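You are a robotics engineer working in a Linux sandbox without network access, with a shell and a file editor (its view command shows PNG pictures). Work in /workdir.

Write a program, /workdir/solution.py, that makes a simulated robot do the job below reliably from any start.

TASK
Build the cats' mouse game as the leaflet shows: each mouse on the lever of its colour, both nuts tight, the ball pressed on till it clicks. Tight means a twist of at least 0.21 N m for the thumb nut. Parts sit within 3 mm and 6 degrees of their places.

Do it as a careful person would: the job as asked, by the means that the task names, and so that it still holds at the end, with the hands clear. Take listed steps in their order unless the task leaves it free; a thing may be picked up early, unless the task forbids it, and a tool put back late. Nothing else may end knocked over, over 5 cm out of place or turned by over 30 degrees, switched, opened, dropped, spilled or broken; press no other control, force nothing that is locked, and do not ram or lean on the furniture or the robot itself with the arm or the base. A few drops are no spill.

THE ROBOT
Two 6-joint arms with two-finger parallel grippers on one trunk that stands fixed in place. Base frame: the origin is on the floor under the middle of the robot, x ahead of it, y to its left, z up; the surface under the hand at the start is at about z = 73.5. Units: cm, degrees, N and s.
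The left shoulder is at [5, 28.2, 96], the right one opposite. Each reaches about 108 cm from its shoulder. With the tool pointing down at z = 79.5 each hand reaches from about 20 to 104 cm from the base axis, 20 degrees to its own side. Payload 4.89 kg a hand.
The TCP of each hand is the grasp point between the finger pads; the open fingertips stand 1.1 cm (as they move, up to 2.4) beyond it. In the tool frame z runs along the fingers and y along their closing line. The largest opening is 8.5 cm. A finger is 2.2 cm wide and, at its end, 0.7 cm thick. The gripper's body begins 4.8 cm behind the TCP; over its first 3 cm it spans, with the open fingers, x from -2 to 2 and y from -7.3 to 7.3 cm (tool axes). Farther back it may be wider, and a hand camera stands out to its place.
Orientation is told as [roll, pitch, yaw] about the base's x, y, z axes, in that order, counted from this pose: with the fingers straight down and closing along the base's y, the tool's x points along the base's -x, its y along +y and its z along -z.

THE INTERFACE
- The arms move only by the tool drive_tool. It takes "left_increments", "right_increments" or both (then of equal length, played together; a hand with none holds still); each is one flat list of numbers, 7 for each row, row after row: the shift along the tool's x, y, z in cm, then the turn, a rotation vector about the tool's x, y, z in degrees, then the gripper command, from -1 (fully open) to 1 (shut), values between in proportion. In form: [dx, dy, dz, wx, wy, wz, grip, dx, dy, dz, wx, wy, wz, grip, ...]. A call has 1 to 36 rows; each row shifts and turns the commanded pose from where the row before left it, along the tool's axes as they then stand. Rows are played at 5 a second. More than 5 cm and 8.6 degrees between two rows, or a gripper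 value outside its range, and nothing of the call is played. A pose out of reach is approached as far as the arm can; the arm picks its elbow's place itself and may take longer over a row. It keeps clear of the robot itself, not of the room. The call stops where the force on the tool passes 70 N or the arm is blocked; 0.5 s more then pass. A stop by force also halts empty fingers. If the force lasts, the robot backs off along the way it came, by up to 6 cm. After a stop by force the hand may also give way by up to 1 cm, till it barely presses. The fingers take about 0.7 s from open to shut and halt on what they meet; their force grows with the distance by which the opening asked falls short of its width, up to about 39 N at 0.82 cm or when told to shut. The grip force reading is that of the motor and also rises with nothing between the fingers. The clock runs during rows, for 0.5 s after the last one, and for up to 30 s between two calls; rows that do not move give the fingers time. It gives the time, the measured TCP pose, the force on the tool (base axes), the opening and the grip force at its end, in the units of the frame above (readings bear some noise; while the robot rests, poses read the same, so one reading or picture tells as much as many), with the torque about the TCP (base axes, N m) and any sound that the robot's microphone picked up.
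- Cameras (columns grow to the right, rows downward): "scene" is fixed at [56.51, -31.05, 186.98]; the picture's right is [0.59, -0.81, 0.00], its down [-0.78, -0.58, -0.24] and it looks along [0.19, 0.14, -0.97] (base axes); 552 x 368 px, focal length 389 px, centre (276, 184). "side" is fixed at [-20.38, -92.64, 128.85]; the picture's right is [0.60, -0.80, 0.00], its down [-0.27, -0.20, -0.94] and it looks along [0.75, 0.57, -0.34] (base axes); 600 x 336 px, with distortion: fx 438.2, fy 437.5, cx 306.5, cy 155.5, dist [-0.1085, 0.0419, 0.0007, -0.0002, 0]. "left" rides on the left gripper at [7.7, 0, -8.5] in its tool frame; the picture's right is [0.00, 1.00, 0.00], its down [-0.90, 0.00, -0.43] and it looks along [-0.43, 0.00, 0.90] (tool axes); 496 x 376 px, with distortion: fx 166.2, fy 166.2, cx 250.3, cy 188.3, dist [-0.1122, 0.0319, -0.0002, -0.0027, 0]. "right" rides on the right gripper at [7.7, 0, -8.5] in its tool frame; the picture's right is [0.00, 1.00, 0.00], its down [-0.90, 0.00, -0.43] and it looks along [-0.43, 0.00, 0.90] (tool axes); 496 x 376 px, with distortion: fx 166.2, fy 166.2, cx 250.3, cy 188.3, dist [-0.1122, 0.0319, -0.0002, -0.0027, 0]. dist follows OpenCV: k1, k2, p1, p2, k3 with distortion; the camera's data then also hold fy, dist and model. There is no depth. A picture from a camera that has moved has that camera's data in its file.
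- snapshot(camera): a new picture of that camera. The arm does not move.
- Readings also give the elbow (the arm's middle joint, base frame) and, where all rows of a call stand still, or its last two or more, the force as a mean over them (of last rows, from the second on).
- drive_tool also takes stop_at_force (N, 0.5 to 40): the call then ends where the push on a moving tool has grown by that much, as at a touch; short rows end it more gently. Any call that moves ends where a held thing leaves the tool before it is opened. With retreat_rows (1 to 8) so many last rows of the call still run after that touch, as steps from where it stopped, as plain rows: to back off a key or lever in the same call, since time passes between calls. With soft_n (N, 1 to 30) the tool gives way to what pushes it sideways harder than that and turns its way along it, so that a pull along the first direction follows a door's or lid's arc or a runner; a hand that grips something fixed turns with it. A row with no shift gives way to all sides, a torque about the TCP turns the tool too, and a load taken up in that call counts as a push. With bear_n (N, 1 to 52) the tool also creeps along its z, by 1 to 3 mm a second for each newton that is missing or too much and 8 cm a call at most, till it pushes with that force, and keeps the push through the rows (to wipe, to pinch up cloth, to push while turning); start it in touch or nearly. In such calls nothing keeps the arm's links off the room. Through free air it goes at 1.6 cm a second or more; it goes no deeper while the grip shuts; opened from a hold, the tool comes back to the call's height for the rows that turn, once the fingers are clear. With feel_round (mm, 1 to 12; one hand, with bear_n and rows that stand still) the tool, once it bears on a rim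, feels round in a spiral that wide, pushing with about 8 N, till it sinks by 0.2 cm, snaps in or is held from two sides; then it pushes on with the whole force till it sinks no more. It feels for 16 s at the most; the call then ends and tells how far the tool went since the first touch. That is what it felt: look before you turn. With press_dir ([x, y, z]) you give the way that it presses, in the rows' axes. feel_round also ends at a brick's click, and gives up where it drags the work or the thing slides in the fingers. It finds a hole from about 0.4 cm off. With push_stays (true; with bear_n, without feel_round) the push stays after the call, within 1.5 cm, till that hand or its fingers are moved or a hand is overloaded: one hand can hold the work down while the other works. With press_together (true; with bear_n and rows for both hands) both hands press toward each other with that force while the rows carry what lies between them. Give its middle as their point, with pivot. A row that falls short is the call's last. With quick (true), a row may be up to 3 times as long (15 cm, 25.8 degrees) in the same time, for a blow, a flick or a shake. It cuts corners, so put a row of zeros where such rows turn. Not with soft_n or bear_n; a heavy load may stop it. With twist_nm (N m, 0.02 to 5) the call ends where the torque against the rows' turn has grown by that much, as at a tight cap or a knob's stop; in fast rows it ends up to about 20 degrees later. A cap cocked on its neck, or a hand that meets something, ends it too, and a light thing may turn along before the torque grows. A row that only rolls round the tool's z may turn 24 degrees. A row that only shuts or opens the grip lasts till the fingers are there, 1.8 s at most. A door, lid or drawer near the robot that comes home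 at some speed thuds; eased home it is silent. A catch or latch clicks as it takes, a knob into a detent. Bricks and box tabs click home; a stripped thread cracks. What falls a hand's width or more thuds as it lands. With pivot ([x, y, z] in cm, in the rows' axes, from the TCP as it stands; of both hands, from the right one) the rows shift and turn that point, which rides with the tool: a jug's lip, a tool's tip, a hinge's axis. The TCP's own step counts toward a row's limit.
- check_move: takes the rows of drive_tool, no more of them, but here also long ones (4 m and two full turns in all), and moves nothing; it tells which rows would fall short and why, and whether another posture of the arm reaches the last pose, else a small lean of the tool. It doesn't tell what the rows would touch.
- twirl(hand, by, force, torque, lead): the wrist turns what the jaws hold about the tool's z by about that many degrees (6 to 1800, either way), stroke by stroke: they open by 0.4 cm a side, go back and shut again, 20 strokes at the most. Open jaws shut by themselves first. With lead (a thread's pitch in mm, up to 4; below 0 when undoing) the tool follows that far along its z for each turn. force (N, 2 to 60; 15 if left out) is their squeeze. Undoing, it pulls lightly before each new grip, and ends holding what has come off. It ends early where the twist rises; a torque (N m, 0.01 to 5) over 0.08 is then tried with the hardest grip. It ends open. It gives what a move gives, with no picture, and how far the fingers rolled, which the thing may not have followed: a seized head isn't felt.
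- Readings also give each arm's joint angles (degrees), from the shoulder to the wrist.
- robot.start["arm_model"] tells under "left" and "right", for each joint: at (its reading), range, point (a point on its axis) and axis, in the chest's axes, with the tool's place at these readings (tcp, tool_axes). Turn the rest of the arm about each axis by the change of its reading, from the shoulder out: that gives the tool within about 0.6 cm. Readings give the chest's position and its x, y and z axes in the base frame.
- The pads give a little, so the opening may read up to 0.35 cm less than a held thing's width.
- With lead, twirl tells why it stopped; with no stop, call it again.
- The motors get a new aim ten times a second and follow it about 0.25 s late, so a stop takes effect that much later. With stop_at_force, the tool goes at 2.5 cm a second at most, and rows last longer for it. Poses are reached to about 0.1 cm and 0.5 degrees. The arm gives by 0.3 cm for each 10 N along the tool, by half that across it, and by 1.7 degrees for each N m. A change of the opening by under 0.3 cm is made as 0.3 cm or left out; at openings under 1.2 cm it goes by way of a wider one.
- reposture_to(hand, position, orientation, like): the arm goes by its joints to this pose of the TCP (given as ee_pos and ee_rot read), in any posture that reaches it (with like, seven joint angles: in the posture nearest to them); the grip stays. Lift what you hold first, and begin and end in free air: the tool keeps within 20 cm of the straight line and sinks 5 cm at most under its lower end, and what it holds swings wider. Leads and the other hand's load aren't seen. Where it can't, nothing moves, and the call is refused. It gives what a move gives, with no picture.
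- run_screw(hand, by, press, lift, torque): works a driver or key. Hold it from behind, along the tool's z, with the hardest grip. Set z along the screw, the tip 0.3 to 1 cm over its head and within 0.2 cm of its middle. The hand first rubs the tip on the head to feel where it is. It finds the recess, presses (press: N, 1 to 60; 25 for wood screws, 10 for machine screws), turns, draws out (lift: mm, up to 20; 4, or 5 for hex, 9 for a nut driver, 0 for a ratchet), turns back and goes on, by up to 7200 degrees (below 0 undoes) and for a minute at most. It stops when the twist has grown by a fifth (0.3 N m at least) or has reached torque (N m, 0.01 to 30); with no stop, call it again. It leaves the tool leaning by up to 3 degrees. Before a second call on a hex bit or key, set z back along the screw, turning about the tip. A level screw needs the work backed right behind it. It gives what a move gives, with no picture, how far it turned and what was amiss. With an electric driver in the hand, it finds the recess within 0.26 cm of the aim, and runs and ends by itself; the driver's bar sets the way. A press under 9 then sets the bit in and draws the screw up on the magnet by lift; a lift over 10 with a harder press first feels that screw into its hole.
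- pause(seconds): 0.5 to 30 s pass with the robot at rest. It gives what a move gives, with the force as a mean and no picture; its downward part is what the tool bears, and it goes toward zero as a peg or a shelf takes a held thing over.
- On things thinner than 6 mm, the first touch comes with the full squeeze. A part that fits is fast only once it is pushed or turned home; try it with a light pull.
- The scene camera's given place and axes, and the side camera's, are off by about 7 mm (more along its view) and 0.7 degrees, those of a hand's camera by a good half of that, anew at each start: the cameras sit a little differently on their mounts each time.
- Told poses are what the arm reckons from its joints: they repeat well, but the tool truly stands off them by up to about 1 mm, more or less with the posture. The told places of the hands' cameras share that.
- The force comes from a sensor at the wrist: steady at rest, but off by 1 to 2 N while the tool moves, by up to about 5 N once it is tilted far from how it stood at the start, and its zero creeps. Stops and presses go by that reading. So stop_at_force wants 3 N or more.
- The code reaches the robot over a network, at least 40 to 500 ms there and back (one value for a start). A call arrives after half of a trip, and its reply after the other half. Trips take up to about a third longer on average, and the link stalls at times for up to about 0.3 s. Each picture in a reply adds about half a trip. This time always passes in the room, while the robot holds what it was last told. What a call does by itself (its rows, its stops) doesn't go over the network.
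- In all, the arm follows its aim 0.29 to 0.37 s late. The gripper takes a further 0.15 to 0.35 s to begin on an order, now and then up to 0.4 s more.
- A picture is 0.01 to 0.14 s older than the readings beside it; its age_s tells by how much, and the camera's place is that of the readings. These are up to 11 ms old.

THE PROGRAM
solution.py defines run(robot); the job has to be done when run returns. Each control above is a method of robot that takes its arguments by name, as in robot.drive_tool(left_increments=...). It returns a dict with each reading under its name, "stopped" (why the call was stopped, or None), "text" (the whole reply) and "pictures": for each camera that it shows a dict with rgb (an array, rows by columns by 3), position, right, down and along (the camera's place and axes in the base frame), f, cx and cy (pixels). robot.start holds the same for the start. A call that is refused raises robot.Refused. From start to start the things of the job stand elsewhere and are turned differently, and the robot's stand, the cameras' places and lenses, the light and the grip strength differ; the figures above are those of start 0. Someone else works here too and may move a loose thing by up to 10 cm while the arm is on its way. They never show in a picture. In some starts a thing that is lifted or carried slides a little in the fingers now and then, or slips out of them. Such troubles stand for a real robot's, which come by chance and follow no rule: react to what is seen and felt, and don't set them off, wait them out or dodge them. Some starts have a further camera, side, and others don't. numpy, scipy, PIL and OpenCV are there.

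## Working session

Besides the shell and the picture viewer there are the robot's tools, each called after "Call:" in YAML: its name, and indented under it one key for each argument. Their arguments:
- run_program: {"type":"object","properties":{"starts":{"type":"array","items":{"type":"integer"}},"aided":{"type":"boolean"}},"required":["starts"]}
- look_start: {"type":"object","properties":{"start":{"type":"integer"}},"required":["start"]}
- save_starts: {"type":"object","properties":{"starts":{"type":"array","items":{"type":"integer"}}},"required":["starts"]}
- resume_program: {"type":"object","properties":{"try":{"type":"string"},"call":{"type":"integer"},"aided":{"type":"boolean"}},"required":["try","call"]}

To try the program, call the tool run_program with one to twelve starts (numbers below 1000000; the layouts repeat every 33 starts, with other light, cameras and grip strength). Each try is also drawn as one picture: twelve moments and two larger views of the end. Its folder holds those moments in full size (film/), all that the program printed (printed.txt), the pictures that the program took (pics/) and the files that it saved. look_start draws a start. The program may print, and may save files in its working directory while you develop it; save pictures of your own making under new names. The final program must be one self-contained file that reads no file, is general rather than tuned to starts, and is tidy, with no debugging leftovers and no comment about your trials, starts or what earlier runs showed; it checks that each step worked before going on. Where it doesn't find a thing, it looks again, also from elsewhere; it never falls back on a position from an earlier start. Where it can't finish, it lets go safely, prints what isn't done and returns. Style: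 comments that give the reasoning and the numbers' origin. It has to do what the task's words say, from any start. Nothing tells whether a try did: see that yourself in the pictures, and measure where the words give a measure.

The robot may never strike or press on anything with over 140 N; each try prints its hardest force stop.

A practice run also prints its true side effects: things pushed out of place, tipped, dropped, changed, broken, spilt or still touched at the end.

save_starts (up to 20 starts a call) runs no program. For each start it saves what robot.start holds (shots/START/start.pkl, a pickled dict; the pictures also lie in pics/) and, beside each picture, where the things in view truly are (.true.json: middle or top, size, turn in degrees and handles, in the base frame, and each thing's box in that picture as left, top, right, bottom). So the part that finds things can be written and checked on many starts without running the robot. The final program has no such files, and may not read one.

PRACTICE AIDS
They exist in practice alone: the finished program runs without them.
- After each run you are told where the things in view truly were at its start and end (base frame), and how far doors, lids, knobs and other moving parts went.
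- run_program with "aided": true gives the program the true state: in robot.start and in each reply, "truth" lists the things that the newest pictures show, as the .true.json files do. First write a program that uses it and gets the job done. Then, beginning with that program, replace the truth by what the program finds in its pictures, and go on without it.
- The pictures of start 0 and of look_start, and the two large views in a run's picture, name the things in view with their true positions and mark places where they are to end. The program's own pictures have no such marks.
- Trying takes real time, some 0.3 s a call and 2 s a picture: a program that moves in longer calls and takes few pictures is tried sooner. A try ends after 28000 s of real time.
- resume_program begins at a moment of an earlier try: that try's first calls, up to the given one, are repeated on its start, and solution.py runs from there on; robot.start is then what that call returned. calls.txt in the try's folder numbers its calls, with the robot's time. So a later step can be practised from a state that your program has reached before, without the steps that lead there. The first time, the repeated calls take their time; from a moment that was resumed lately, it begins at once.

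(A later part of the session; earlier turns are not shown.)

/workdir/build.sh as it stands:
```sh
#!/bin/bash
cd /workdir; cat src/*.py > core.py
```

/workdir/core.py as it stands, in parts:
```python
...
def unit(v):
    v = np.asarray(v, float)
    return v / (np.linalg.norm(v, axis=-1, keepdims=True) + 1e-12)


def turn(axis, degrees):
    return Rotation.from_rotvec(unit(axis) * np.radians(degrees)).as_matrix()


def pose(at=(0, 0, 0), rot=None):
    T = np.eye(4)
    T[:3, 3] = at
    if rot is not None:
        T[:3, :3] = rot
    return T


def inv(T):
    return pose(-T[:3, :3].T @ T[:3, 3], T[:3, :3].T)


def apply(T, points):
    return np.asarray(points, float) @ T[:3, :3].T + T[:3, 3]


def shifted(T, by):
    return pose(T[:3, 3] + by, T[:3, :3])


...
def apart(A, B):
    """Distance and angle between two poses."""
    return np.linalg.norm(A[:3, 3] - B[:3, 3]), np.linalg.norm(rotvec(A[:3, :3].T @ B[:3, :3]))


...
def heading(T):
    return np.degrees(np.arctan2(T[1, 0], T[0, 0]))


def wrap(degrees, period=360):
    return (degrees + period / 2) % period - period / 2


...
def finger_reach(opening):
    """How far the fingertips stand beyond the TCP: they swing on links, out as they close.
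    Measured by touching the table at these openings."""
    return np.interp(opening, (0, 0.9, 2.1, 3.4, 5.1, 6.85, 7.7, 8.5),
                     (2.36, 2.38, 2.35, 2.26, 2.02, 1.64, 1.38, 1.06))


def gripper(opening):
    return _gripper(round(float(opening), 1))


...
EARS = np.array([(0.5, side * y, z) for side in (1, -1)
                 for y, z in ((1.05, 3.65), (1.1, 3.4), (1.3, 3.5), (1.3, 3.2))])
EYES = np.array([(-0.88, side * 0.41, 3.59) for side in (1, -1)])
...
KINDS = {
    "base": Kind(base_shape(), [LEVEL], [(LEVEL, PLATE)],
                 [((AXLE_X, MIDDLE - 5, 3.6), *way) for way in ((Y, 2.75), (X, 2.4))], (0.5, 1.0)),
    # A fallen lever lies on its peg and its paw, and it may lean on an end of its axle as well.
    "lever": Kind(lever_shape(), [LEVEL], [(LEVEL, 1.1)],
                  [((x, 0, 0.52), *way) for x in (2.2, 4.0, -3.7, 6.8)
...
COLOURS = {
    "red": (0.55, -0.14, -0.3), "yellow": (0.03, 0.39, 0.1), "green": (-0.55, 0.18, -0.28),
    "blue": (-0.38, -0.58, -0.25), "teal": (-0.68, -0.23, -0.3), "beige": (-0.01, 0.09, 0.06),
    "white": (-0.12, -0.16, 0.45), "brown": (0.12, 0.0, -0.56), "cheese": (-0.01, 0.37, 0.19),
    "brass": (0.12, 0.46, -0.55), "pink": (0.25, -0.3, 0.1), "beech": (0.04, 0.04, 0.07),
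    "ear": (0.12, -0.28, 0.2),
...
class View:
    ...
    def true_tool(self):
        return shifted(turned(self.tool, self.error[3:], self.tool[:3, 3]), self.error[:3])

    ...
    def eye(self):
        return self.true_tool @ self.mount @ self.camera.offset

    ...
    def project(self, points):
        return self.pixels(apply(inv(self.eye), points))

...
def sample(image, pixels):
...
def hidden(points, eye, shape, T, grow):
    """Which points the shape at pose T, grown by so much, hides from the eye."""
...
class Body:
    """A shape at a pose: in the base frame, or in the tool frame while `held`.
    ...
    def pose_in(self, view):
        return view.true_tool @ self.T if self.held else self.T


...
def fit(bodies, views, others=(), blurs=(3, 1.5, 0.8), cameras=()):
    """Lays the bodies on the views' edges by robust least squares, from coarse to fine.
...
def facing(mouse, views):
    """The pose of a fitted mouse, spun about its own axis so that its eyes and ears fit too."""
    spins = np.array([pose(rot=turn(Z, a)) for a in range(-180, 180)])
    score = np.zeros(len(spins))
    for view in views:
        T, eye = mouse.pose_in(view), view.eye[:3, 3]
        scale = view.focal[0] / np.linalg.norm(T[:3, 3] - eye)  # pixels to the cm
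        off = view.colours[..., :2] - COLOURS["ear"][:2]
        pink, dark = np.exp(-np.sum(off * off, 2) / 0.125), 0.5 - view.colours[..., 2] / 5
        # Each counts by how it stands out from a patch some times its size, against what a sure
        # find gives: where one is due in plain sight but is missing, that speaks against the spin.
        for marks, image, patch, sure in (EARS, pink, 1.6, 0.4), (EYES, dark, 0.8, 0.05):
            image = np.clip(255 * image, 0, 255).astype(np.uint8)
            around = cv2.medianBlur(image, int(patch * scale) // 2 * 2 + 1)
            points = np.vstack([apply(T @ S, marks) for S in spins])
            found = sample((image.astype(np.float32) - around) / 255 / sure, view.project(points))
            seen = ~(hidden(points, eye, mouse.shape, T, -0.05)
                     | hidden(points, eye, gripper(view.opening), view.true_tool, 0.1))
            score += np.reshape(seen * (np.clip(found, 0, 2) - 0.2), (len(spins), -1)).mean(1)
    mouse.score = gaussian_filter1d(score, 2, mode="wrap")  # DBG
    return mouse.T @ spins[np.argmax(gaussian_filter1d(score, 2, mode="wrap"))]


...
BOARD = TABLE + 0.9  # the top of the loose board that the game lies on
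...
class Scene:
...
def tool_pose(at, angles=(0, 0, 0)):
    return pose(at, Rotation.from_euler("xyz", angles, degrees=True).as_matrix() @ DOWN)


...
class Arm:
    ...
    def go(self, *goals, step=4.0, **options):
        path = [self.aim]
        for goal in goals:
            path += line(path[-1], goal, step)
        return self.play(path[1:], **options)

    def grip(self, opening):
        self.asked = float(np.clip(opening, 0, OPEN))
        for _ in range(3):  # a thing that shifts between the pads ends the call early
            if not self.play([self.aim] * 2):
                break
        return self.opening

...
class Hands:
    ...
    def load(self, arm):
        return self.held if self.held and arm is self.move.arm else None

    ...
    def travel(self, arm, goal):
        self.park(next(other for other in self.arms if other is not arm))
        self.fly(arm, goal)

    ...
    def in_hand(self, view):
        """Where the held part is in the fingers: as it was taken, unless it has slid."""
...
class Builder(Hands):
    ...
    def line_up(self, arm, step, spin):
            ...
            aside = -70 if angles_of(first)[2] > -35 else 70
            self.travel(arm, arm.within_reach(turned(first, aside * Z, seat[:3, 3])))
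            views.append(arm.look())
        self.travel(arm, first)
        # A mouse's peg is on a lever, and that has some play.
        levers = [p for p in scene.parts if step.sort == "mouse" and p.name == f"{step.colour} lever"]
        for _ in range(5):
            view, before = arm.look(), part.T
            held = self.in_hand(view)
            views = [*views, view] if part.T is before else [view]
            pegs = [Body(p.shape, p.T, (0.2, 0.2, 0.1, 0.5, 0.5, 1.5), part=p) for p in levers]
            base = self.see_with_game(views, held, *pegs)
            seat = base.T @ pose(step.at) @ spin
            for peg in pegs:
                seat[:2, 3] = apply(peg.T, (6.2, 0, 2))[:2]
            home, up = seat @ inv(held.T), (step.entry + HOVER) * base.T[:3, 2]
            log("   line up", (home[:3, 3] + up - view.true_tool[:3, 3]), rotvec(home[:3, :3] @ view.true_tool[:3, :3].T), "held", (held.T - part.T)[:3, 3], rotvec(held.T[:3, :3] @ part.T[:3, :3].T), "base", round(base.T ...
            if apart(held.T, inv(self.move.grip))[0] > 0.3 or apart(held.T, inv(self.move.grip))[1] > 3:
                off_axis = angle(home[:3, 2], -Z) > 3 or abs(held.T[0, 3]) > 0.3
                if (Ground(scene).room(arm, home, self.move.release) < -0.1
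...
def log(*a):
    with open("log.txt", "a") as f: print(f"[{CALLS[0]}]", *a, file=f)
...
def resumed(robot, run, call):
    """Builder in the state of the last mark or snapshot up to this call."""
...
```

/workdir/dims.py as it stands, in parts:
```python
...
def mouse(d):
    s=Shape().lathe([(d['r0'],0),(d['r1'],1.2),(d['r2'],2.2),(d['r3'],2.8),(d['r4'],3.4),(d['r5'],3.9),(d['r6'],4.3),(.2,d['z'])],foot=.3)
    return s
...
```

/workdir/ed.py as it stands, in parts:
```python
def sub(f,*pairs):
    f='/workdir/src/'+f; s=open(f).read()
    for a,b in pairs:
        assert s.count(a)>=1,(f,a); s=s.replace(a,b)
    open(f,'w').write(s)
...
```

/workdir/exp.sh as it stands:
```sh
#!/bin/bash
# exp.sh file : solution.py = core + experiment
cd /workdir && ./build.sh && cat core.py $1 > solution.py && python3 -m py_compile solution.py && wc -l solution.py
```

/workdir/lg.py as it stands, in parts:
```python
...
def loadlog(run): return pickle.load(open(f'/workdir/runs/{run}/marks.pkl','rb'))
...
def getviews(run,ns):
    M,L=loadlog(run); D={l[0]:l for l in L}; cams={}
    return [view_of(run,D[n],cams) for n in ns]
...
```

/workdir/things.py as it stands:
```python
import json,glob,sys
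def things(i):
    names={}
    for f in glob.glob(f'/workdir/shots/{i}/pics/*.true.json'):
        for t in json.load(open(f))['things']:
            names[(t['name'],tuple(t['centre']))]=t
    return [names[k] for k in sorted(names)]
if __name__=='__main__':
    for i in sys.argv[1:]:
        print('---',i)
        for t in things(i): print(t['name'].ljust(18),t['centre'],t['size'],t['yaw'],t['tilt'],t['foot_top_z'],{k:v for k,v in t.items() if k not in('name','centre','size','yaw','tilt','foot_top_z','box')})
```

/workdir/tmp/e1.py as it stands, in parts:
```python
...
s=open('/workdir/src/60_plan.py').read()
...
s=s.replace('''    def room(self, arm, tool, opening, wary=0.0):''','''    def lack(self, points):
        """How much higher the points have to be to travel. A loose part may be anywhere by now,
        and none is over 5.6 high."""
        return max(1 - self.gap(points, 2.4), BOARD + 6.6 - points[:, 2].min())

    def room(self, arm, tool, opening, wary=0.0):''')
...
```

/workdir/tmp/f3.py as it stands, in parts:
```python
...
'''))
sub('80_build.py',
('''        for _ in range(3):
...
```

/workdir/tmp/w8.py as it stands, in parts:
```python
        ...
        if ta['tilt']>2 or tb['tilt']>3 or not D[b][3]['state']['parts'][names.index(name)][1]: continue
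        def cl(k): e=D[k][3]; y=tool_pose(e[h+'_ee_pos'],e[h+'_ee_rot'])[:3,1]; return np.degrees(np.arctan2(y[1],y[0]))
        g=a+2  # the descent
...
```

```bash
cd /workdir && sed -i "s/y=tool_pose(e\[h+'_ee_pos'\],e\[h+'_ee_rot'\])\[:3,1\]/y=(e['tool'] if 'tool' in e else tool_pose(e[h+'_ee_pos'],e[h+'_ee_rot']))[:3,1]/" tmp/w8.py && python3 tmp/w8.py
```

```text
15 (2,-1)
30 (1,-0)
45 (1,+0) (-1,+1)
60 (1,-1) (1,-0) (0,-0) (0,+0) (1,+0) (2,+0) (1,-0) (2,+0) (2,-0) (-1,+0) (0,-0) (-1,-0) (-2,-0) (-0,+0) (-2,-0) (-1,-1) (-2,+0) (-1,-0) (-3,+0) (-2,-0) (-2,+1) (1,-1) (-2,-0) (-2,-0) (1,+0) (1,-0) (-1,-0)
75 (-1,-0) (3,+0) (2,+0) (-2,+0) (1,+0) (2,-0) (0,-0) (0,-0) (3,+0) (1,+0) (-1,+0) (0,+0) (-1,+0) (0,-0) (0,+1) (-1,+1) (0,+0) (1,+4) (0,-0) (-0,+2) (1,-0) (-2,+0) (-1,+5) (-0,+1) (-2,-0) (1,+0) (-1,+0) (2,+0) (2,+0) (-1,-0) (1,+1) (-3,-0) (-1,-0) (-0,+1) (-1,+0) (0,+0) (-0,-0) (-3,+0) (3,+0) (0,-0) (0,+1) (0,+0) (-3,-0) (-1,+0) (-2,-1) (-2,+0) (-0,-0) (0,+1) (-1,-0) (-4,+9) (-1,+0) (-1,+0) (-0,-0) (0,+0) (-2,+0)
90 (0,+0) (0,-0) (2,-1) (-1,-0) (1,-1) (-2,+0) (-0,-0) (-1,+0) (-0,+0) (0,+0) (1,-1) (-0,+1) (-0,-1) (-1,+1) (1,-0)
1.3566665992580658 1.2208462255700643 1.5740413007098197 -0.25762645306841586
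[-75.    -0.8   -4.3    2.68] ('036_start85', 'red mouse')
[-75.     1.    -4.9    2.67] ('038_start89', 'yellow mouse')
[75.   -3.9   9.4   2.68] ('038_start67', 'yellow mouse')
```

```bash
cd /workdir && cat > exp/mspin.py <<'EOF'
@guarded
def run(robot):
    b, st = resumed(robot, '038_start67', 246)
    arm = b.arms[0]; rng = np.random.default_rng(1)
    def truth():
        r = robot.snapshot(camera="left")
        return next(t for t in r["truth"] if t["name"] == "yellow mouse")
    t = truth()
    at = np.array(t["centre"]); at[2] = BOARD + 1.5 - 0.6 + finger_reach(2.7)
    arm.asked = 4.3
    first = True
    for th in [*range(42, 139, 3), *range(136, 42, -3)]:
        at[:2] = t["centre"][:2]
        yaw = (t["yaw"] + th - 90 + 90 + 40) % 180 - 90 - 40
        tool = tool_pose(at, (0, 0, yaw))
        tool = shifted(tool, tool[:3, 1] * rng.uniform(-0.12, 0.12) + tool[:3, 0] * rng.uniform(-0.1, 0.1))
        if first: b.travel(arm, shifted(tool, 5 * Z)); first = False
        elif apart(arm.aim, tool)[1] > 30: arm.go(shifted(arm.aim, 5 * Z), shifted(tool, 5 * Z))
        arm.go(tool, step=1)
        arm.grip(0)
        arm.go(shifted(tool, 1.5 * Z))
        u = truth()
        w = arm.opening
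        arm.go(tool, step=0.5); arm.grip(4.3)
        v = truth()
        log(th, wrap(u["yaw"] - t["yaw"]), wrap(v["yaw"] - u["yaw"]), "ends at", th - wrap(u["yaw"] - t["yaw"]), w, u["tilt"])
        t = v
EOF
./exp.sh exp/mspin.py
```

```text
2447 solution.py
```

Call:
resume_program:
  try: "038_start67"
  call: 246
  aided: true

```text
start 67: the program ran to its end; ended at 1012 s after 457 calls; force stops 0; side effects: none; picture: runs/039_start67/film.png
truly, at the start (base frame, cm): beech base middle [88.7, -8.0, 83.8], turned -90.0 degrees; red lever middle [91.0, 23.8, 75.7], turned -90.0 degrees; red mouse middle [63.2, -21.4, 75.7], turned 62.0 degrees; yellow lever middle [91.0, 16.3, 75.7], turned -90.0 degrees; yellow mouse middle [62.9, 27.2, 74.8], turned -91.0 degrees; green lever middle [91.0, -32.3, 75.7], turned -90.0 degrees; green mouse middle [77.3, -40.2, 76.6], turned -129.0 degrees; blue lever middle [91.0, -39.8, 75.7], turned -90.0 degrees; blue mouse middle [89.8, 31.7, 76.6], turned -133.0 degrees; keeper bar middle [90.1, 39.7, 74.1], turned -7.0 degrees; back wall middle [89.3, -50.7, 77.1], turned 21.0 degrees; side block middle [63.4, 7.3, 76.2], turned 42.0 degrees; side block middle [74.4, 9.8, 77.1], turned 0.0 degrees; cheese lid middle [72.1, -8.6, 75.0], turned -90.0 degrees; beige sisal drum middle [71.2, 46.3, 75.5], turned -177.0 degrees; teal sisal drum middle [68.9, -30.5, 76.4], turned 127.0 degrees
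truly, at the end (base frame, cm): beech base middle [78.1, -8.1, 83.8], turned -90.0 degrees; red lever middle [76.5, 3.8, 78.6], turned -91.0 degrees; red mouse middle [82.8, 3.7, 80.7], turned -93.0 degrees; yellow lever middle [76.5, -1.1, 78.6], turned -90.0 degrees; yellow mouse middle [93.0, 22.6, 76.6], turned 122.0 degrees; green lever middle [76.4, -6.1, 78.6], turned -91.0 degrees; green mouse middle [77.3, -40.2, 76.6], turned -129.0 degrees; blue lever middle [76.4, -11.1, 78.6], turned -90.0 degrees; blue mouse middle [89.8, 31.7, 76.6], turned -133.0 degrees; keeper bar middle [75.1, -3.6, 79.7], turned -91.0 degrees; back wall middle [89.3, -50.7, 77.1], turned 21.0 degrees; side block middle [83.8, 49.8, 76.2], turned 90.0 degrees; side block middle [73.8, 17.9, 77.1], turned -75.0 degrees; cheese lid middle [87.7, -64.2, 74.1], turned -165.0 degrees; beige sisal drum middle [71.2, 46.3, 75.5], turned -177.0 degrees; teal sisal drum middle [68.9, -30.5, 76.4], turned 127.0 degrees
```

```bash
cd /workdir && ./build.sh && cp core.py solution.py; cat runs/039_start67/printed.txt; awk '{printf "%s:%s/%s(%s) ", $2,$3,$4,$8} END{print ""}' runs/039_start67/log.txt
```

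```text
42:-1.0/0.0(2.68) 45:0.0/0.0(2.64) 48:-1.0/0.0(2.64) 51:0.0/0.0(2.64) 54:1.0/1.0(2.64) 57:0.0/0.0(2.68) 60:2.0/0.0(2.68) 63:0.0/0.0(2.68) 66:0.0/0.0(2.68) 69:0.0/0.0(2.68) 72:0.0/0.0(2.68) 75:0.0/0.0(2.68) 78:0.0/0.0(2.68) 81:0.0/0.0(2.64) 84:0.0/0.0(2.68) 87:0.0/0.0(2.68) 90:0.0/0.0(2.68) 93:0.0/0.0(2.68) 96:-1.0/0.0(2.64) 99:1.0/0.0(2.64) 102:0.0/1.0(2.68) 105:0.0/0.0(2.68) 108:0.0/0.0(2.68) 111:0.0/0.0(2.68) 114:-1.0/0.0(2.68) 117:0.0/0.0(2.68) 120:0.0/0.0(2.68) 123:0.0/0.0(2.68) 126:0.0/0.0(2.64) 129:-1.0/0.0(2.64) 132:0.0/0.0(2.64) 135:0.0/0.0(2.64) 138:0.0/1.0(2.68) 136:0.0/1.0(2.68) 133:1.0/0.0(2.64) 130:0.0/-1.0(2.64) 127:0.0/0.0(2.64) 124:0.0/0.0(2.68) 121:0.0/0.0(2.68) 118:0.0/0.0(2.68) 115:0.0/0.0(2.68) 112:-1.0/0.0(2.68) 109:0.0/0.0(2.68) 106:0.0/1.0(2.68) 103:0.0/0.0(2.68) 100:1.0/0.0(2.68) 97:0.0/0.0(2.64) 94:0.0/0.0(2.68) 91:0.0/0.0(2.68) 88:0.0/0.0(2.68) 85:0.0/0.0(2.68) 82:0.0/0.0(2.64) 79:-1.0/0.0(2.68) 76:0.0/0.0(2.68) 73:0.0/0.0(2.68) 70:0.0/0.0(2.68) 67:1.0/0.0(2.68) 64:0.0/0.0(2.68) 61:0.0/0.0(2.68) 58:0.0/0.0(2.68) 55:0.0/0.0(2.68) 52:1.0/0.0(2.64) 49:0.0/0.0(2.64) 46:-1.0/0.0(2.64) 43:0.0/0.0(2.68) 
```

```bash
cd /workdir && cat > tmp/w9.py <<'EOF'
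import sys,glob,os; sys.path.insert(0,'/workdir')
from lg import *
data=pickle.load(open('tmp/mice.pkl','rb')); shape=KINDS['mouse'].shape
mix = np.array([[0.33, 0.33, 0.33], [1.1, -1.1, 0], [0.4, 0.4, -0.8]], np.float32)
items=[]
for run,name,vs,tr in data:
    for k,(v,t) in enumerate(zip(vs,tr)):
        v.tones=cv2.transform(v.rgb.astype(np.float32),mix)
        T=v.T@pose(rot=turn(Z,t['yaw']+90-heading(v.T)))
        b=Body(shape,T,(0.15,0.15,0.05,0.01,0.01,0.01)); fit([b],[v],(),(1.5,1,0.7)); v.T=b.T; v.tones=None
pickle.dump(data,open('tmp/mice2.pkl','wb'))
G=np.moveaxis(np.mgrid[0:1,-2:2:.04,4.6:2.4:-.04],0,-1)[0].transpose(1,0,2)
xs=(0.1,0.25,0.4,0.55,0.7,0.85)
acc=np.zeros((len(xs),*G.shape[:2])); cnt=acc.copy()
H=np.moveaxis(np.mgrid[-1.2:1.6:.04,-2:2:.04,3.45:3.46],0,-1)[:,:,0]; a2=np.zeros(H.shape[:2]); c2=a2.copy()
for run,name,vs,tr in data:
    if 'red' in name: continue
    for v in vs:
        off = v.colours[..., :2] - COLOURS["ear"][:2]; pink=np.exp(-np.sum(off * off, 2) / 0.125).astype(np.float32)
        for i,x in enumerate(xs):
            P=apply(v.T,(G+(x,0,0)).reshape(-1,3)); s=~hidden(P,v.eye[:3,3],shape,v.T,-0.05)
            acc[i]+=(sample(pink,v.project(P))*s).reshape(G.shape[:2]); cnt[i]+=s.reshape(G.shape[:2])
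        P=apply(v.T,H.reshape(-1,3)); s=~hidden(P,v.eye[:3,3],shape,v.T,-0.05)
        a2+=(sample(pink,v.project(P))*s).reshape(H.shape[:2]); c2+=s.reshape(H.shape[:2])
m=acc/np.maximum(cnt,20); print([ (x,mm.max().round(2)) for x,mm in zip(xs,m)])
im=np.vstack([np.hstack(m[:3]),np.hstack(m[3:]),np.hstack([a2/np.maximum(c2,20)]*3)])
cv2.imwrite('tmp/w9.png',cv2.applyColorMap(cv2.resize(np.clip(im/0.8*255,0,255).astype(np.uint8),None,fx=4,fy=4),cv2.COLORMAP_JET))
h=a2/np.maximum(c2,20)
for j in (15,18,21,79,82,85): print(H[0,j,1].round(2),H[np.argmax(h[:,j]),j,0].round(2),h[:,j].max().round(2))
EOF
time python3 tmp/w9.py
```

```text
[(0.1, np.float64(0.48)), (0.25, np.float64(0.52)), (0.4, np.float64(0.77)), (0.55, np.float64(0.82)), (0.7, np.float64(0.67)), (0.85, np.float64(0.49))]
-1.4 0.52 0.75
-1.28 0.52 0.81
-1.16 0.52 0.83
1.16 0.52 0.82
1.28 0.48 0.8
1.4 0.52 0.73
real	0m27.613s
user	0m39.874s
sys	0m9.637s
```

View /workdir/tmp/w9.png

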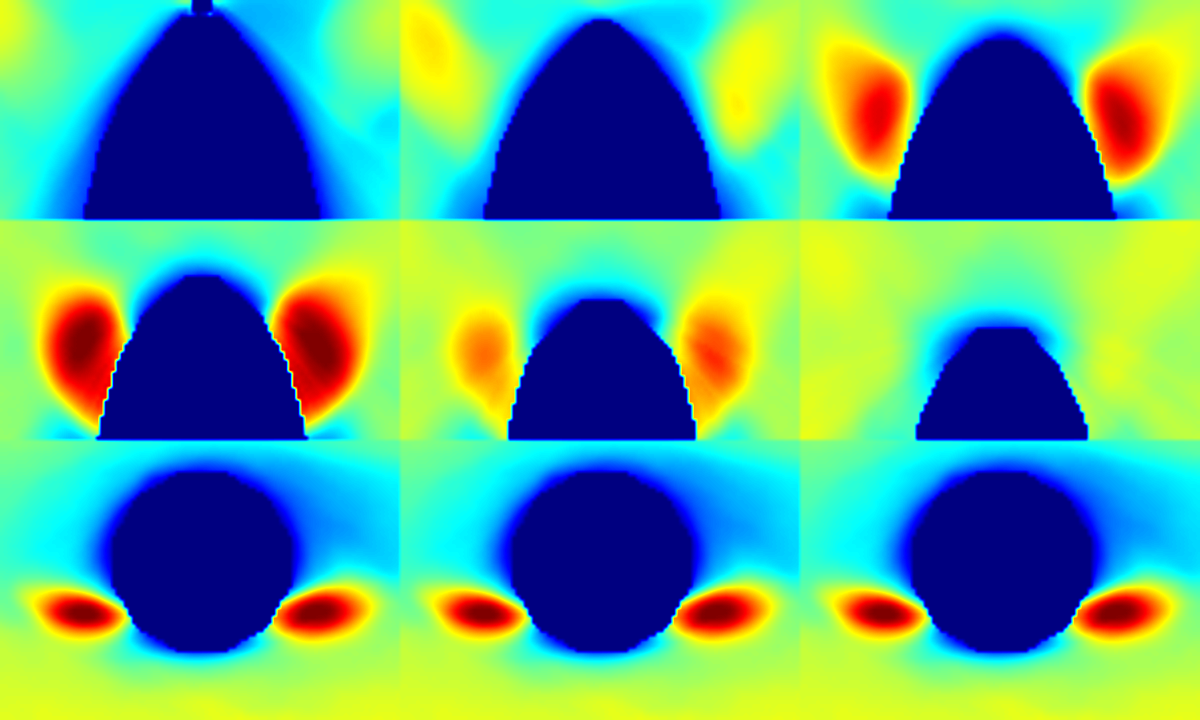

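```bash
cd /workdir && cat > tmp/w10.py <<'EOF'
import sys,glob,os; sys.path.insert(0,'/workdir')
from lg import *
from scipy.ndimage import gaussian_filter1d as G
data=pickle.load(open('tmp/mice2.pkl','rb')); shape=KINDS['mouse'].shape
A=np.arange(-20,20.1,.5); spins=np.array([pose(rot=turn(Z,a)) for a in A])
DISC=np.array([(0.51,s*(1.15+r*np.cos(a)),3.4+r*np.sin(a)) for s in (1,-1) for r,n in ((0.15,3),(0.3,6)) for a in np.linspace(0,2*np.pi,n,endpoint=False)])
res=[]
def med(im,k,lo,hi):
    u=np.clip((im-lo)/(hi-lo)*255,0,255).astype(np.uint8); return cv2.medianBlur(u,k).astype(np.float32)/255*(hi-lo)+lo
for run,name,vs,tr in data:
    one=[]
    for v in vs:
        T=v.T; eye=v.eye[:3,3]; scale=v.focal[0]/np.linalg.norm(T[:3,3]-eye); d={}
        C=v.colours; odd=lambda p:int(p*scale)//2*2+1
        off=C[...,:2]-COLOURS["ear"][:2]; pink=np.exp(-np.sum(off*off,2)/0.125).astype(np.float32)
        diff=C-med(C,odd(1.2),-2.5,1.5)
        ims={'pink':(pink-med(pink,odd(1.6),0,1))/0.4,'chroma':np.linalg.norm(diff[...,:2],axis=2)/0.3,'all':np.linalg.norm(diff,axis=2)/0.4,
             'dark':-(C[...,2]-med(C[...,2],odd(.8),-2.5,2.5))/0.25}
        for mk,marks in ('ear',EARS),('disc',DISC),('eye',EYES):
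            P=np.vstack([apply(T@S,marks) for S in spins]); px=v.project(P)
            seen=~(hidden(P,eye,shape,T,-0.05)|hidden(P,eye,gripper(v.opening),v.true_tool,0.1))
            back=hidden(P+6*unit(P-eye),eye,shape,T,-0.2)
            for k,im in ims.items(): d[mk,k]=sample(im.astype(np.float32),px).reshape(len(A),-1)
            d[mk,'seen']=seen.reshape(len(A),-1); d[mk,'back']=back.reshape(len(A),-1)
        one.append(d)
    res.append(one)
pickle.dump(res,open('tmp/w10.pkl','wb'))
EOF
python3 tmp/w10.py; cat > tmp/w11.py <<'EOF'
import pickle,numpy as np
from scipy.ndimage import gaussian_filter1d as G
res=pickle.load(open('tmp/w10.pkl','rb')); A=np.arange(-20,20.1,.5)
def sc(d,mk,im,mode,clip=2,w=1):
    s=d[mk,'seen']
    if mode=='fix': s=s[40:41]
    if mode=='back': s=(s&d[mk,'back'])[40:41]
    return w*(s*(np.clip(d[mk,im],0,clip)-.2)).mean(1)
def ev(ks,*terms):
    e=np.array([A[np.argmax(G(sum(sc(o[i],*t) for i in ks for t in terms)-1e-6*A**2,4))] for o in res])
    print(f"{str(ks):10s}{str(terms):75s} mean {e.mean():5.2f} sd {e.std():.2f} max {abs(e).max():.1f} n>3 {(abs(e)>3).sum()}"); return e
for ks in (3,4),(0,1,2):
    ev(ks,('ear','pink','var'),('eye','dark','var'))
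    ev(ks,('ear','pink','fix'),('eye','dark','fix'))
    for im in 'pink','chroma','all': ev(ks,('disc',im,'back',4))
    for im in 'dark','all': ev(ks,('eye',im,'back',4))
    for a in 'pink','chroma','all':
        for b in 'dark','all': ev(ks,('disc',a,'back',4,2),('eye',b,'back',4))
EOF
python3 tmp/w11.py
```

```text
(3, 4)    (('ear', 'pink', 'var'), ('eye', 'dark', 'var'))                            mean -1.57 sd 1.91 max 6.0 n>3 19
(3, 4)    (('ear', 'pink', 'fix'), ('eye', 'dark', 'fix'))                            mean -1.59 sd 1.90 max 6.0 n>3 19
(3, 4)    (('disc', 'pink', 'back', 4),)                                              mean  0.42 sd 4.40 max 12.0 n>3 39
(3, 4)    (('disc', 'chroma', 'back', 4),)                                            mean -1.34 sd 5.67 max 20.0 n>3 39
(3, 4)    (('disc', 'all', 'back', 4),)                                               mean -2.61 sd 6.29 max 20.0 n>3 32
(3, 4)    (('eye', 'dark', 'back', 4),)                                               mean -0.96 sd 2.66 max 18.0 n>3 16
(3, 4)    (('eye', 'all', 'back', 4),)                                                mean -0.41 sd 2.49 max 17.0 n>3 11
(3, 4)    (('disc', 'pink', 'back', 4, 2), ('eye', 'dark', 'back', 4))                mean -0.80 sd 2.25 max 8.5 n>3 13
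(3, 4)    (('disc', 'pink', 'back', 4, 2), ('eye', 'all', 'back', 4))                 mean  0.16 sd 2.69 max 8.5 n>3 14
(3, 4)    (('disc', 'chroma', 'back', 4, 2), ('eye', 'dark', 'back', 4))              mean -1.28 sd 2.19 max 7.0 n>3 16
(3, 4)    (('disc', 'chroma', 'back', 4, 2), ('eye', 'all', 'back', 4))               mean -0.50 sd 2.20 max 8.0 n>3 15
(3, 4)    (('disc', 'all', 'back', 4, 2), ('eye', 'dark', 'back', 4))                 mean -2.10 sd 3.99 max 20.0 n>3 20
(3, 4)    (('disc', 'all', 'back', 4, 2), ('eye', 'all', 'back', 4))                  mean -1.77 sd 4.36 max 20.0 n>3 19
(0, 1, 2) (('ear', 'pink', 'var'), ('eye', 'dark', 'var'))                            mean -0.25 sd 1.30 max 3.5 n>3 4
(0, 1, 2) (('ear', 'pink', 'fix'), ('eye', 'dark', 'fix'))                            mean -0.29 sd 1.29 max 3.5 n>3 3
(0, 1, 2) (('disc', 'pink', 'back', 4),)                                              mean  0.14 sd 2.42 max 10.0 n>3 13
(0, 1, 2) (('disc', 'chroma', 'back', 4),)                                            mean  0.04 sd 2.35 max 7.5 n>3 15
(0, 1, 2) (('disc', 'all', 'back', 4),)                                               mean  1.05 sd 3.51 max 15.0 n>3 21
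(0, 1, 2) (('eye', 'dark', 'back', 4),)                                               mean -1.16 sd 1.82 max 5.5 n>3 12
(0, 1, 2) (('eye', 'all', 'back', 4),)                                                mean -1.03 sd 2.78 max 20.0 n>3 13
(0, 1, 2) (('disc', 'pink', 'back', 4, 2), ('eye', 'dark', 'back', 4))                mean -0.67 sd 1.33 max 5.5 n>3 2
(0, 1, 2) (('disc', 'pink', 'back', 4, 2), ('eye', 'all', 'back', 4))                 mean -0.61 sd 1.36 max 5.0 n>3 1
(0, 1, 2) (('disc', 'chroma', 'back', 4, 2), ('eye', 'dark', 'back', 4))              mean -0.84 sd 1.37 max 4.5 n>3 2
(0, 1, 2) (('disc', 'chroma', 'back', 4, 2), ('eye', 'all', 'back', 4))               mean -0.79 sd 1.33 max 4.5 n>3 1
(0, 1, 2) (('disc', 'all', 'back', 4, 2), ('eye', 'dark', 'back', 4))                 mean -0.42 sd 1.58 max 4.5 n>3 3
(0, 1, 2) (('disc', 'all', 'back', 4, 2), ('eye', 'all', 'back', 4))                  mean -0.30 sd 1.65 max 5.5 n>3 3
```

```bash
cd /workdir && cat >> tmp/w11.py <<'EOF'
print('---')
T=(('ear','pink','var'),('eye','dark','var'))
e1=ev((0,1,2),*T); e2=ev((3,),*T)
for lab,f in ('none',lambda d:0*d),('half',lambda d:d/2),('0.6',lambda d:.6*d),('clip2',lambda d:d-np.clip(d/2,-2,2)),('dead2',lambda d:d-np.clip(d,-2,2)),('clip1.5',lambda d:d-np.clip(d/2,-1.5,1.5)):
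    out=[]
    for rho in 0,5,-5,9,-9:
        e=(e1+rho)[:,None]; fin=e+f(e2[None]-e); out.append(f"{rho}: rms {np.sqrt((fin**2).mean()):.1f} >5.5 {(abs(fin)>5.5).mean():.3f}")
    print(lab,*out,sep=' | ')
EOF
python3 tmp/w11.py | sed -n '/^---/,$p'; grep -n "facing(" src/*.py
```

```text
---
(0, 1, 2) (('ear', 'pink', 'var'), ('eye', 'dark', 'var'))                            mean -0.25 sd 1.30 max 3.5 n>3 4
(3,)      (('ear', 'pink', 'var'), ('eye', 'dark', 'var'))                            mean -1.57 sd 2.09 max 6.5 n>3 21
none | 0: rms 1.3 >5.5 0.000 | 5: rms 4.9 >5.5 0.218 | -5: rms 5.4 >5.5 0.347 | 9: rms 8.8 >5.5 0.960 | -9: rms 9.3 >5.5 1.000
half | 0: rms 1.5 >5.5 0.000 | 5: rms 2.0 >5.5 0.000 | -5: rms 3.6 >5.5 0.043 | 9: rms 3.8 >5.5 0.047 | -9: rms 5.6 >5.5 0.423
0.6 | 0: rms 1.7 >5.5 0.000 | 5: rms 1.7 >5.5 0.000 | -5: rms 3.3 >5.5 0.041 | 9: rms 2.9 >5.5 0.012 | -9: rms 4.8 >5.5 0.239
clip2 | 0: rms 1.7 >5.5 0.000 | 5: rms 2.0 >5.5 0.000 | -5: rms 3.4 >5.5 0.037 | 9: rms 2.1 >5.5 0.000 | -9: rms 4.1 >5.5 0.126
dead2 | 0: rms 1.6 >5.5 0.000 | 5: rms 2.1 >5.5 0.000 | -5: rms 3.6 >5.5 0.045 | 9: rms 2.1 >5.5 0.000 | -9: rms 4.1 >5.5 0.129
clip1.5 | 0: rms 1.8 >5.5 0.000 | 5: rms 2.0 >5.5 0.000 | -5: rms 3.2 >5.5 0.036 | 9: rms 2.1 >5.5 0.000 | -9: rms 3.7 >5.5 0.099
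src/40_find.py:124:def facing(mouse, views):
src/70_hands.py:173:                    part.T = facing(part, views)
src/70_hands.py:194:            body.T = facing(body, views)
```

```bash
cd /workdir && cat > tmp/f4.py <<'EOF'
import sys; sys.path.insert(0,'/workdir')
from ed import *
sub('40_find.py',
('''def facing(mouse, views):
    """The pose of a fitted mouse, spun about its own axis so that its eyes and ears fit too."""
    spins = np.array([pose(rot=turn(Z, a)) for a in range(-180, 180)])
    score = np.zeros(len(spins))
    for view in views:
        T, eye = mouse.pose_in(view), view.eye[:3, 3]
''','''def facing(mouse, views, within=180, ignore=0):
    """The pose of a fitted mouse, spun about its own axis so that its eyes and ears fit too:
    by up to `within` degrees, less the first `ignore` of them."""
    angles = np.arange(-within, within)
    spins, score = [pose(rot=turn(Z, a)) for a in angles], np.zeros(len(angles))
    for view in views:
        # An error of 0.1 in its place would pass for 5 degrees, so it is fitted to each view anew.
        body = Body(mouse.shape, mouse.pose_in(view), (0.15, 0.15, 0.05, 0.01, 0.01, 0.01))
        fit([body], [view], (), (1.5, 1, 0.7))
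        T, eye = body.T, view.eye[:3, 3]
'''),
('''    mouse.score = gaussian_filter1d(score, 2, mode="wrap")  # DBG
    return mouse.T @ spins[np.argmax(gaussian_filter1d(score, 2, mode="wrap"))]
''','''    best = angles[np.argmax(gaussian_filter1d(score, 2, mode="wrap") - 1e-4 * abs(angles))]
    if ignore: log("   facing", best)  # DBG
    return mouse.T @ pose(rot=turn(Z, best - np.clip(best, -ignore, ignore)))
'''))
sub('80_build.py',
('''            held = self.in_hand(view)
            views = [*views''','''            held = self.in_hand(view)
            if part.sort == "mouse" and not views:  # it may have turned; one view tells to 2 degrees
                part.T = held.T = facing(held, [view], 16, 2)
            views = [*views'''))
EOF
python3 tmp/f4.py && ./build.sh && cat > tmp/w12.py <<'EOF'
import sys,glob,os; sys.path.insert(0,'/workdir')
from lg import *
import core; core.log=lambda *a:None
data=pickle.load(open('tmp/mice.pkl','rb')); shape=KINDS['mouse'].shape
mix = np.array([[0.33, 0.33, 0.33], [1.1, -1.1, 0], [0.4, 0.4, -0.8]], np.float32)
E=[]
for run,name,vs,tr in data[::2]:
    for v in vs: v.tones=cv2.transform(v.rgb.astype(np.float32),mix)
    T=vs[0].T@pose(rot=turn(Z,77)); a=wrap(heading(facing(Body(shape,T),vs[:3]))-90-tr[2]['yaw'])
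    T=vs[3].T@pose(rot=turn(Z,tr[3]['yaw']+90-heading(vs[3].T)+8)); h=Body(shape,inv(vs[3].true_tool)@T,held=True)
    b=wrap(heading(vs[3].true_tool@facing(h,[vs[3]],16,2))-90-tr[3]['yaw']); E.append((a,b))
E=np.array(E); print(E.mean(0),E.std(0),abs(E).max(0))
EOF
python3 tmp/w12.py; grep -n -B12 -A3 "SETBACK" runs/038_start87/log.txt | sed -n '1,16p' | cut -c1-190;  grep -n -B8 -A6 "SETBACK" runs/038_start92/log.txt | cut -c1-190
```

```text
[-0.41  0.71] [1.33 1.94] [3. 6.]
67-[201]    width 2.69 2.7 off [-0.06 -0.04  0.02] [ 0.23 -0.19 -0.2 ] F [0.1 0.2 0.3] None
68-[201]    draw in [12.93 -5.36  3.95] 3.21 7.07
69-[204]    line up [ 0.07  0.07 -1.75] [-0.45 -0.    0.19] held [-0.05  0.05 -0.05] [0.36 0.26 0.  ] base -0.01 [ 0.15  0.31 -0.15] sup [0.66 0.74 0.76]
70-[206]    line up [-0.02  0.03  0.05] [-0.13  0.05  0.26] held [-0.05  0.05 -0.01] [0.46 0.25 0.  ] base -0.01 [ 0.02  0.41 -0.11] sup [0.64 0.7  0.76]
71-[208]    lower 4 [0.03 0.03 1.45] F [-0.1 -0.1  0.5] M [ 0.   -0.03  0.  ] True
72-[209]    lower 10 [0.06 0.03 0.08] F [-1.8 -0.9  6.2] M [0.   0.05 0.01] False
73-[212]    seated [0.04 0.22 0.2 ] [ 0.75 -0.62  0.14] off 0.31 sup 0.55 0.66 base [78.19 -8.18 74.4 ] [-0.07  0.35 -0.25]
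74-[216]    seated [0.03 0.17 0.03] [-0.29 -0.5   0.2 ] off 0.20 sup 0.65 0.67 base [78.13 -8.1  74.46] [-0.2   0.22 -0.38]
75-[216] ===== step ('mouse', 'yellow') t=485
76-[225] holds yellow mouse [65.26 26.14 75.94] [-13.11  34.15   1.56] merit 0.67 lean 40 flat False
77-[229] holds brass nut [64.72 25.44 74.7 ] [-13.63  33.45   0.31] merit 0.74 lean 35 flat False
78-[229] nudge brass nut None
79:[229] SETBACK the fingers have no room at the brass nut
80-[234] base [78.18 -8.07 74.45] [-0.02 -0.24 -0.49] [0.75]
81-[234] ===== step ('mouse', 'yellow') t=552
82-[268] base [78.14 -8.05 74.42] [ 0.07  0.35 -0.29] [0.71]
123-[326] holds white wall [ 87.92 -37.58  77.19] [  8.46 -39.37   2.68] merit 0.88 lean 0 flat True
124-[326] plan white wall [ 87.92 -37.58  77.19] merit 0.88 lean 0 flat True 4.0
125-[329] take white wall right angles [  0.11 -14.69  -0.11] shift [0.   0.   0.02] 0.3deg merit 0.97
126-[332]    width 1.6 1.6 off [ 0.01 -0.08  0.08] [-0.2  -0.29  0.4 ] F [ 0.5 -0.9  0.7] None
127-[334]    line up [ 0.05  0.03 -1.19] [ 0.18 -1.27  0.3 ] held [-0.02  0.08 -0.07] [ 0.21 -0.12  0.08] base -0.03 [-0.25 -0.55  0.05] sup [0.58 0.79]
128-[336]    line up [-0.06  0.01  0.01] [ 0.14 -0.54  0.26] held [-0.02  0.07 -0.08] [ 0.2  -0.    0.08] base -0.03 [-0.35 -1.04 -0.02] sup [0.55 0.8 ]
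129-[338]    lower 4 [ 0.02 -0.05  0.66] F [-0.2 -0.2 -1.5] M [-0.05 -0.04 -0.04] True
130-[339]    lower 10 [ 0.11 -0.14  0.31] F [-0.5 -2.4  0. ] M [ 0.1  -0.05  0.  ] True
131:[342] SETBACK the base is not where it was
132-[347] base [79.57  1.89 74.48] [-0.09  0.11 -0.22] [0.68]
133-[347] ===== step ('wall', 'white') t=752
134-[349] fell in? white wall 0.9856913998252044
135-[350]    seated [ 0.02 -0.09  0.17] [ 0.68 -0.42  0.3 ] off 0.34 sup 0.96 0.59 base [79.55  1.9  74.35] [-0.38 -0.1  -0.13]
136-[354]    seated [ 0.08  0.08 -0.09] [ 0.07 -0.77  0.19] off 0.21 sup 0.87 0.59 base [79.54  1.89 74.42] [-0.13 -0.07 -0.08]
137-[354] ===== step ('lid', 'cheese') t=766
```

```bash
cd /workdir && sed -n '81,104p' runs/038_start87/log.txt | cut -c1-170; python3 things.py 21 | grep -i "nut\|yellow mouse"
```

```text
[234] ===== step ('mouse', 'yellow') t=552
[268] base [78.14 -8.05 74.42] [ 0.07  0.35 -0.29] [0.71]
[273] holds yellow mouse [78.23 22.32 76.66] [-0.08 30.38  2.2 ] merit 0.74 lean 0 flat True
[273] plan yellow mouse [78.23 22.32 76.66] merit 0.74 lean 0 flat True 0.2
[276] take yellow mouse left angles [ -0.04  -0.19 -59.  ] shift [-0.01 -0.    0.  ] 2.0deg merit 0.90
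[279]    width 2.69 2.7 off [ 0.1  -0.04  0.07] [ 0.14 -0.09 -0.  ] F [-0.3 -0.3  0.7] None
[281]    line up [-0.13  0.01 -1.54] [-0.2  -0.61 -0.46] held [-0.03  0.07 -0.07] [ 0.36  0.32 -0.  ] base 0.06 [ 0.07  0.21 -0.39] sup [0.67 0.86 0.82]
[283]    line up [-0.   -0.08 -0.03] [ 0.33 -0.1   0.08] held [-0.02  0.07 -0.08] [ 0.44  0.31 -0.  ] base 0.08 [ 0.09  0.16 -0.44] sup [0.67 0.85 0.83]
[285]    lower 4 [-0.02  0.03  1.42] F [-0.4  0.4 -0.2] M [-0.05 -0.06  0.  ] True
[286]    lower 10 [0.02 0.04 0.05] F [-1.8  1.   7.4] M [-0.04 -0.01 -0.01] False
[289]    seated [-0.09  0.05  0.1 ] [ 0.37 -0.27 -0.08] off 0.15 sup 0.72 0.67 base [78.26 -8.07 74.47] [ 0.16  0.22 -0.34]
[289] ===== step ('mouse', 'green') t=652
[294] holds green mouse [ 76.69 -41.    76.66] [ -1.37 -32.93   2.27] merit 0.94 lean 0 flat True
[294] plan green mouse [ 76.69 -41.    76.66] merit 0.94 lean 0 flat True 0.4
[297] take green mouse right angles [ 0.04  0.18 62.  ] shift [-0.02  0.02  0.01] 0.2deg merit 0.97
[300]    width 2.69 2.7 off [ 0.03 -0.01  0.09] [-0.04  0.18  0.3 ] F [-0.4 -0.1 -0.3] None
[300]    draw in [6.94 0.91 0.68] 0.78 1.0
[303]    line up [ 0.05 -0.16 -1.62] [-0.45 -0.16 -0.04] held [ 0.01  0.06 -0.02] [ 0.13  0.29 -0.  ] base 0.1 [-0.27  0.11 -0.42] sup [0.7  0.8  0.79]
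[305]    line up [0.01 0.06 0.03] [ 0.07 -0.37 -0.11] held [ 0.    0.08 -0.01] [-0.07  0.55  0.  ] base 0.09 [-0.47  0.03 -0.47] sup [0.67 0.8  0.78]
[307]    lower 4 [0.02 0.03 1.34] F [-0.7  0.1 -0.1] M [ 0.   -0.08 -0.01] True
[308]    lower 10 [-0.    0.01 -0.04] F [-1.6  0.1  5.5] M [-0.11  0.04  0.01] False
[311]    seated [ 0.06 -0.15  0.15] [ 0.29 -0.12  0.01] off 0.24 sup 0.84 0.68 base [78.13 -8.   74.49] [-0.5   0.05 -0.48]
[311] ===== step ('mouse', 'blue') t=701
[316] holds blue mouse [90.9  40.03 75.74] [12.36 48.12  1.68] merit 0.85 lean 0 flat True
yellow mouse       [78.2, 22.3, 76.6] [2.7, 2.7, 4.5] -90.0 0 [74.4, 78.9] {}
```

```bash
cd /workdir && cat > tmp/w13.py <<'EOF'
import sys,glob,os; sys.path.insert(0,'/workdir')
from lg import *
run='038_start87'; M,L=loadlog(run); names=[p.name for p in (Scene().base,*Scene().parts)]
for n,st in list(M.items())[:12]:
    for nm,p in zip(names,st['parts']):
        if nm in('yellow mouse',) or (nm=='brass nut' and n<60): print(n,st['name'],nm,p[0] is not None and p[0][:3,3],round(p[4],2),p[3])
ns=[l[0] for l in L if l[1]=='snapshot' and 216<l[0]<230]; print(ns); out=[]
for v in getviews(run,ns):
    c=np.array((65.2,26,75.5)); px=v.project(c); s=166/np.linalg.norm(c-v.eye[:3,3])*7
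    M_=np.array([[2*s/330,0,px[0]-s],[0,2*s/330,px[1]-s]])
    out.append(cv2.warpAffine(v.rgb,M_,(330,330),flags=cv2.INTER_CUBIC|cv2.WARP_INVERSE_MAP))
cv2.imwrite('tmp/w2.png',np.hstack(out[:4])[:,:,::-1])
EOF
python3 tmp/w13.py; sed -n '1,123p' src/40_find.py
```

```text
43 step brass nut [ 70.64 -49.8   75.4 ] 0.93 True
43 step brass nut [64.68 25.33 74.51] 0.91 True
43 step yellow mouse [83.01 42.5  74.34] 0.84 False
101 hover yellow mouse [83.01 42.5  74.34] 0.84 False
111 step yellow mouse [83.01 42.5  74.34] 0.84 False
121 hover yellow mouse [83.01 42.5  74.34] 0.84 False
131 step yellow mouse [83.01 42.5  74.34] 0.84 False
142 hover yellow mouse [83.01 42.5  74.34] 0.84 False
151 step yellow mouse [83.01 42.5  74.34] 0.84 False
161 hover yellow mouse [83.01 42.5  74.34] 0.84 False
170 step yellow mouse [83.01 42.5  74.34] 0.84 False
181 hover yellow mouse [83.01 42.5  74.34] 0.84 False
190 step yellow mouse [83.01 42.5  74.34] 0.84 False
202 hover yellow mouse [83.01 42.5  74.34] 0.84 False
[219, 221, 223, 225, 227, 229]
# ----------------------------------------------------------------------------------------------
# Finding things: a look from straight above proposes places, and the fit in space decides.
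# ----------------------------------------------------------------------------------------------

CELL = 0.25  # of the pictures from above


def likeness(colours, name):
    """1 for the named colour, falling to 0. Strong colours fade and deepen with the light."""
    wanted = np.array(COLOURS[name], np.float32)
    strength = np.linalg.norm(wanted[:2])
    off, way = colours - wanted, wanted[:2] / strength
    along = (off[..., 0] * way[0] + off[..., 1] * way[1]) / (0.04 + 0.35 * strength)
    across = (off[..., 0] * way[1] - off[..., 1] * way[0]) / (0.05 + 0.17 * strength)
    return np.exp(-0.5 * (along ** 2 + across ** 2 + (off[..., 2] / (0.25 + 0.5 * strength)) ** 2))


def grain(image, faint):
    """The edges of an image as vectors of twice their angle, so that either sign counts alike;
    of length 1 where they are much steeper than `faint`."""
    image = image.reshape(*image.shape[:2], -1)
    a, b = np.gradient(image, axis=(0, 1))
    aa, bb, ab = np.sum(a * a, 2), np.sum(b * b, 2), np.sum(a * b, 2)
    return np.dstack([aa - bb, 2 * ab]) / (aa + bb + faint ** 2)[..., None]


class Overhead:
    """Several views blended into one from above. Only what lies at the given height is sharp."""

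    def __init__(self, views, low, high):
        self.views, self.low, self.layers = views, np.array(low, float), {}
        self.grid = np.moveaxis(np.mgrid[low[0]:high[0]:CELL, low[1]:high[1]:CELL, 0:1], 0, -1)[:, :, 0]

    def layer(self, height):
        height = round(height * 2.5) / 2.5
        if height not in self.layers:
            points = (self.grid + height * Z).astype(np.float32)
            total, weights = np.zeros(points.shape, np.float32), np.full(points.shape[:2], 1e-6)
            for view in self.views:
                eye = view.eye[:3, 3]
                near = slice(*np.searchsorted(points[0, :, 1], (eye[1] - 40, eye[1] + 40)))
                pixels = view.project(points[:, near])
                sight = np.linalg.norm(points[:, near] - eye, axis=2)
                weight = sample(view.clear, pixels) * view.inside(pixels) * (30 / sight) ** 6
                total[:, near] += weight[..., None] * sample(view.colours, pixels)
                weights[:, near] += weight
            colours = (total / weights[..., None]).astype(np.float32)
            edges = grain(cv2.GaussianBlur(colours, (0, 0), 0.7) * np.float32((1.5, 1.5, 1)), 0.025)
            self.layers[height] = colours, cv2.GaussianBlur(edges, (0, 0), 0.8)
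        return self.layers[height]


def stencil(shape, T):
    """A shape seen from above, around its origin: its area, the border outside that, its edges."""
    half = int(np.abs(apply(T, shape.cloud)[:, :2]).max() / CELL) + 7
    area = np.zeros((2 * half + 1,) * 2, np.uint8)

    def fill(points, value):
        corners = np.round((apply(T, points)[:, 1::-1] / CELL + half) * 16).astype(np.int32)
        cv2.fillConvexPoly(area, cv2.convexHull(corners), value, cv2.LINE_AA, 4)

    for corners in shape.corners:
        fill(corners, 255)
    for at, radius, side in shape.holes:
        if side * T[2, 2] > 0.9:
            fill(at + radius * ring(16), 0)
    area = cv2.GaussianBlur(area.astype(np.float32) / 255, (0, 0), 0.7)
    inner = area ** 3
    border = cv2.dilate(area, np.ones((7, 7))) * (1 - area) ** 3
    edges = grain(area, 0.2)
    return inner / inner.sum(), border / border.sum(), edges / np.linalg.norm(edges, axis=2).sum()


def correlate(image, kernel):
    return cv2.filter2D(image, -1, kernel.astype(np.float32), borderType=cv2.BORDER_CONSTANT)


def proposals(part, overhead, floors):
    """Poses at which the view from above looks like such a part, the likeliest first."""
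    kind, found = part.kind, []
    for rest, level in part.rests:
        turns = kind.yaws(rest, 5 if kind.long else 15)
        best = np.zeros(overhead.grid.shape[:2] + (3,), np.float32)
        tints = [likeness(overhead.layer(floor + level)[0], part.colour) for floor in floors]
        for yaw in [0] if kind.round and abs(rest[2, 2]) > 0.99 else turns:
            inner, border, edges = stencil(kind.shape, pose(rot=turn(Z, yaw)) @ rest)
            for floor, tint in zip(floors, tints):
                seen = overhead.layer(floor + level)[1]
                sharp = sum(correlate(seen[..., k], edges[..., k]) for k in (0, 1))
                score = np.maximum(sharp + 0.1, 0) * np.maximum(
                    correlate(tint, inner - 0.5 * border), 0)
                better = score > best[..., 0]
                best[better, 0], best[better, 1], best[better, 2] = score[better], yaw, floor
        score = best[..., 0]
        for i, j in np.argwhere((score == cv2.dilate(score, np.ones((9, 9)))) & (score > 0.01)):
            _, yaw, floor = best[i, j]
            # The outlines of a lever and of the base hardly tell one end from the other.
            for flip in (0, 180) if kind.long and len(kind.same) == 1 else (0,):
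                found.append((score[i, j],
                              pose(overhead.grid[i, j] + floor * Z, turn(Z, yaw + flip)) @ rest))
    return sorted(found, key=lambda entry: -entry[0])


def colour_share(body, colour, views, others):
    """How much of the body's visible bulk has the colour."""
    points = body.shape.cloud[::len(body.shape.cloud) // 150 + 1]
    points = points + 0.25 * unit(points.mean(0) - points)
    shares = []
    for view in views:
        spots, eye = apply(body.pose_in(view), points), view.eye[:3, 3]
        for other in others:
            spots = spots[~hidden(spots, eye, other.shape, other.pose_in(view), 0)]
        pixels = view.project(spots)
        shares += [*likeness(sample(view.colours, pixels[sample(view.clear, pixels) > 0.5]), colour)]
    return np.mean(shares) if shares else 0.0


def best_views(views, point, count):
    """The nearest views that show the point."""
    showing = [v for v in views if sample(v.clear, v.project(point)) > 0.5]
    return sorted(showing, key=lambda v: np.linalg.norm(v.eye[:3, 3] - point))[:count]
```

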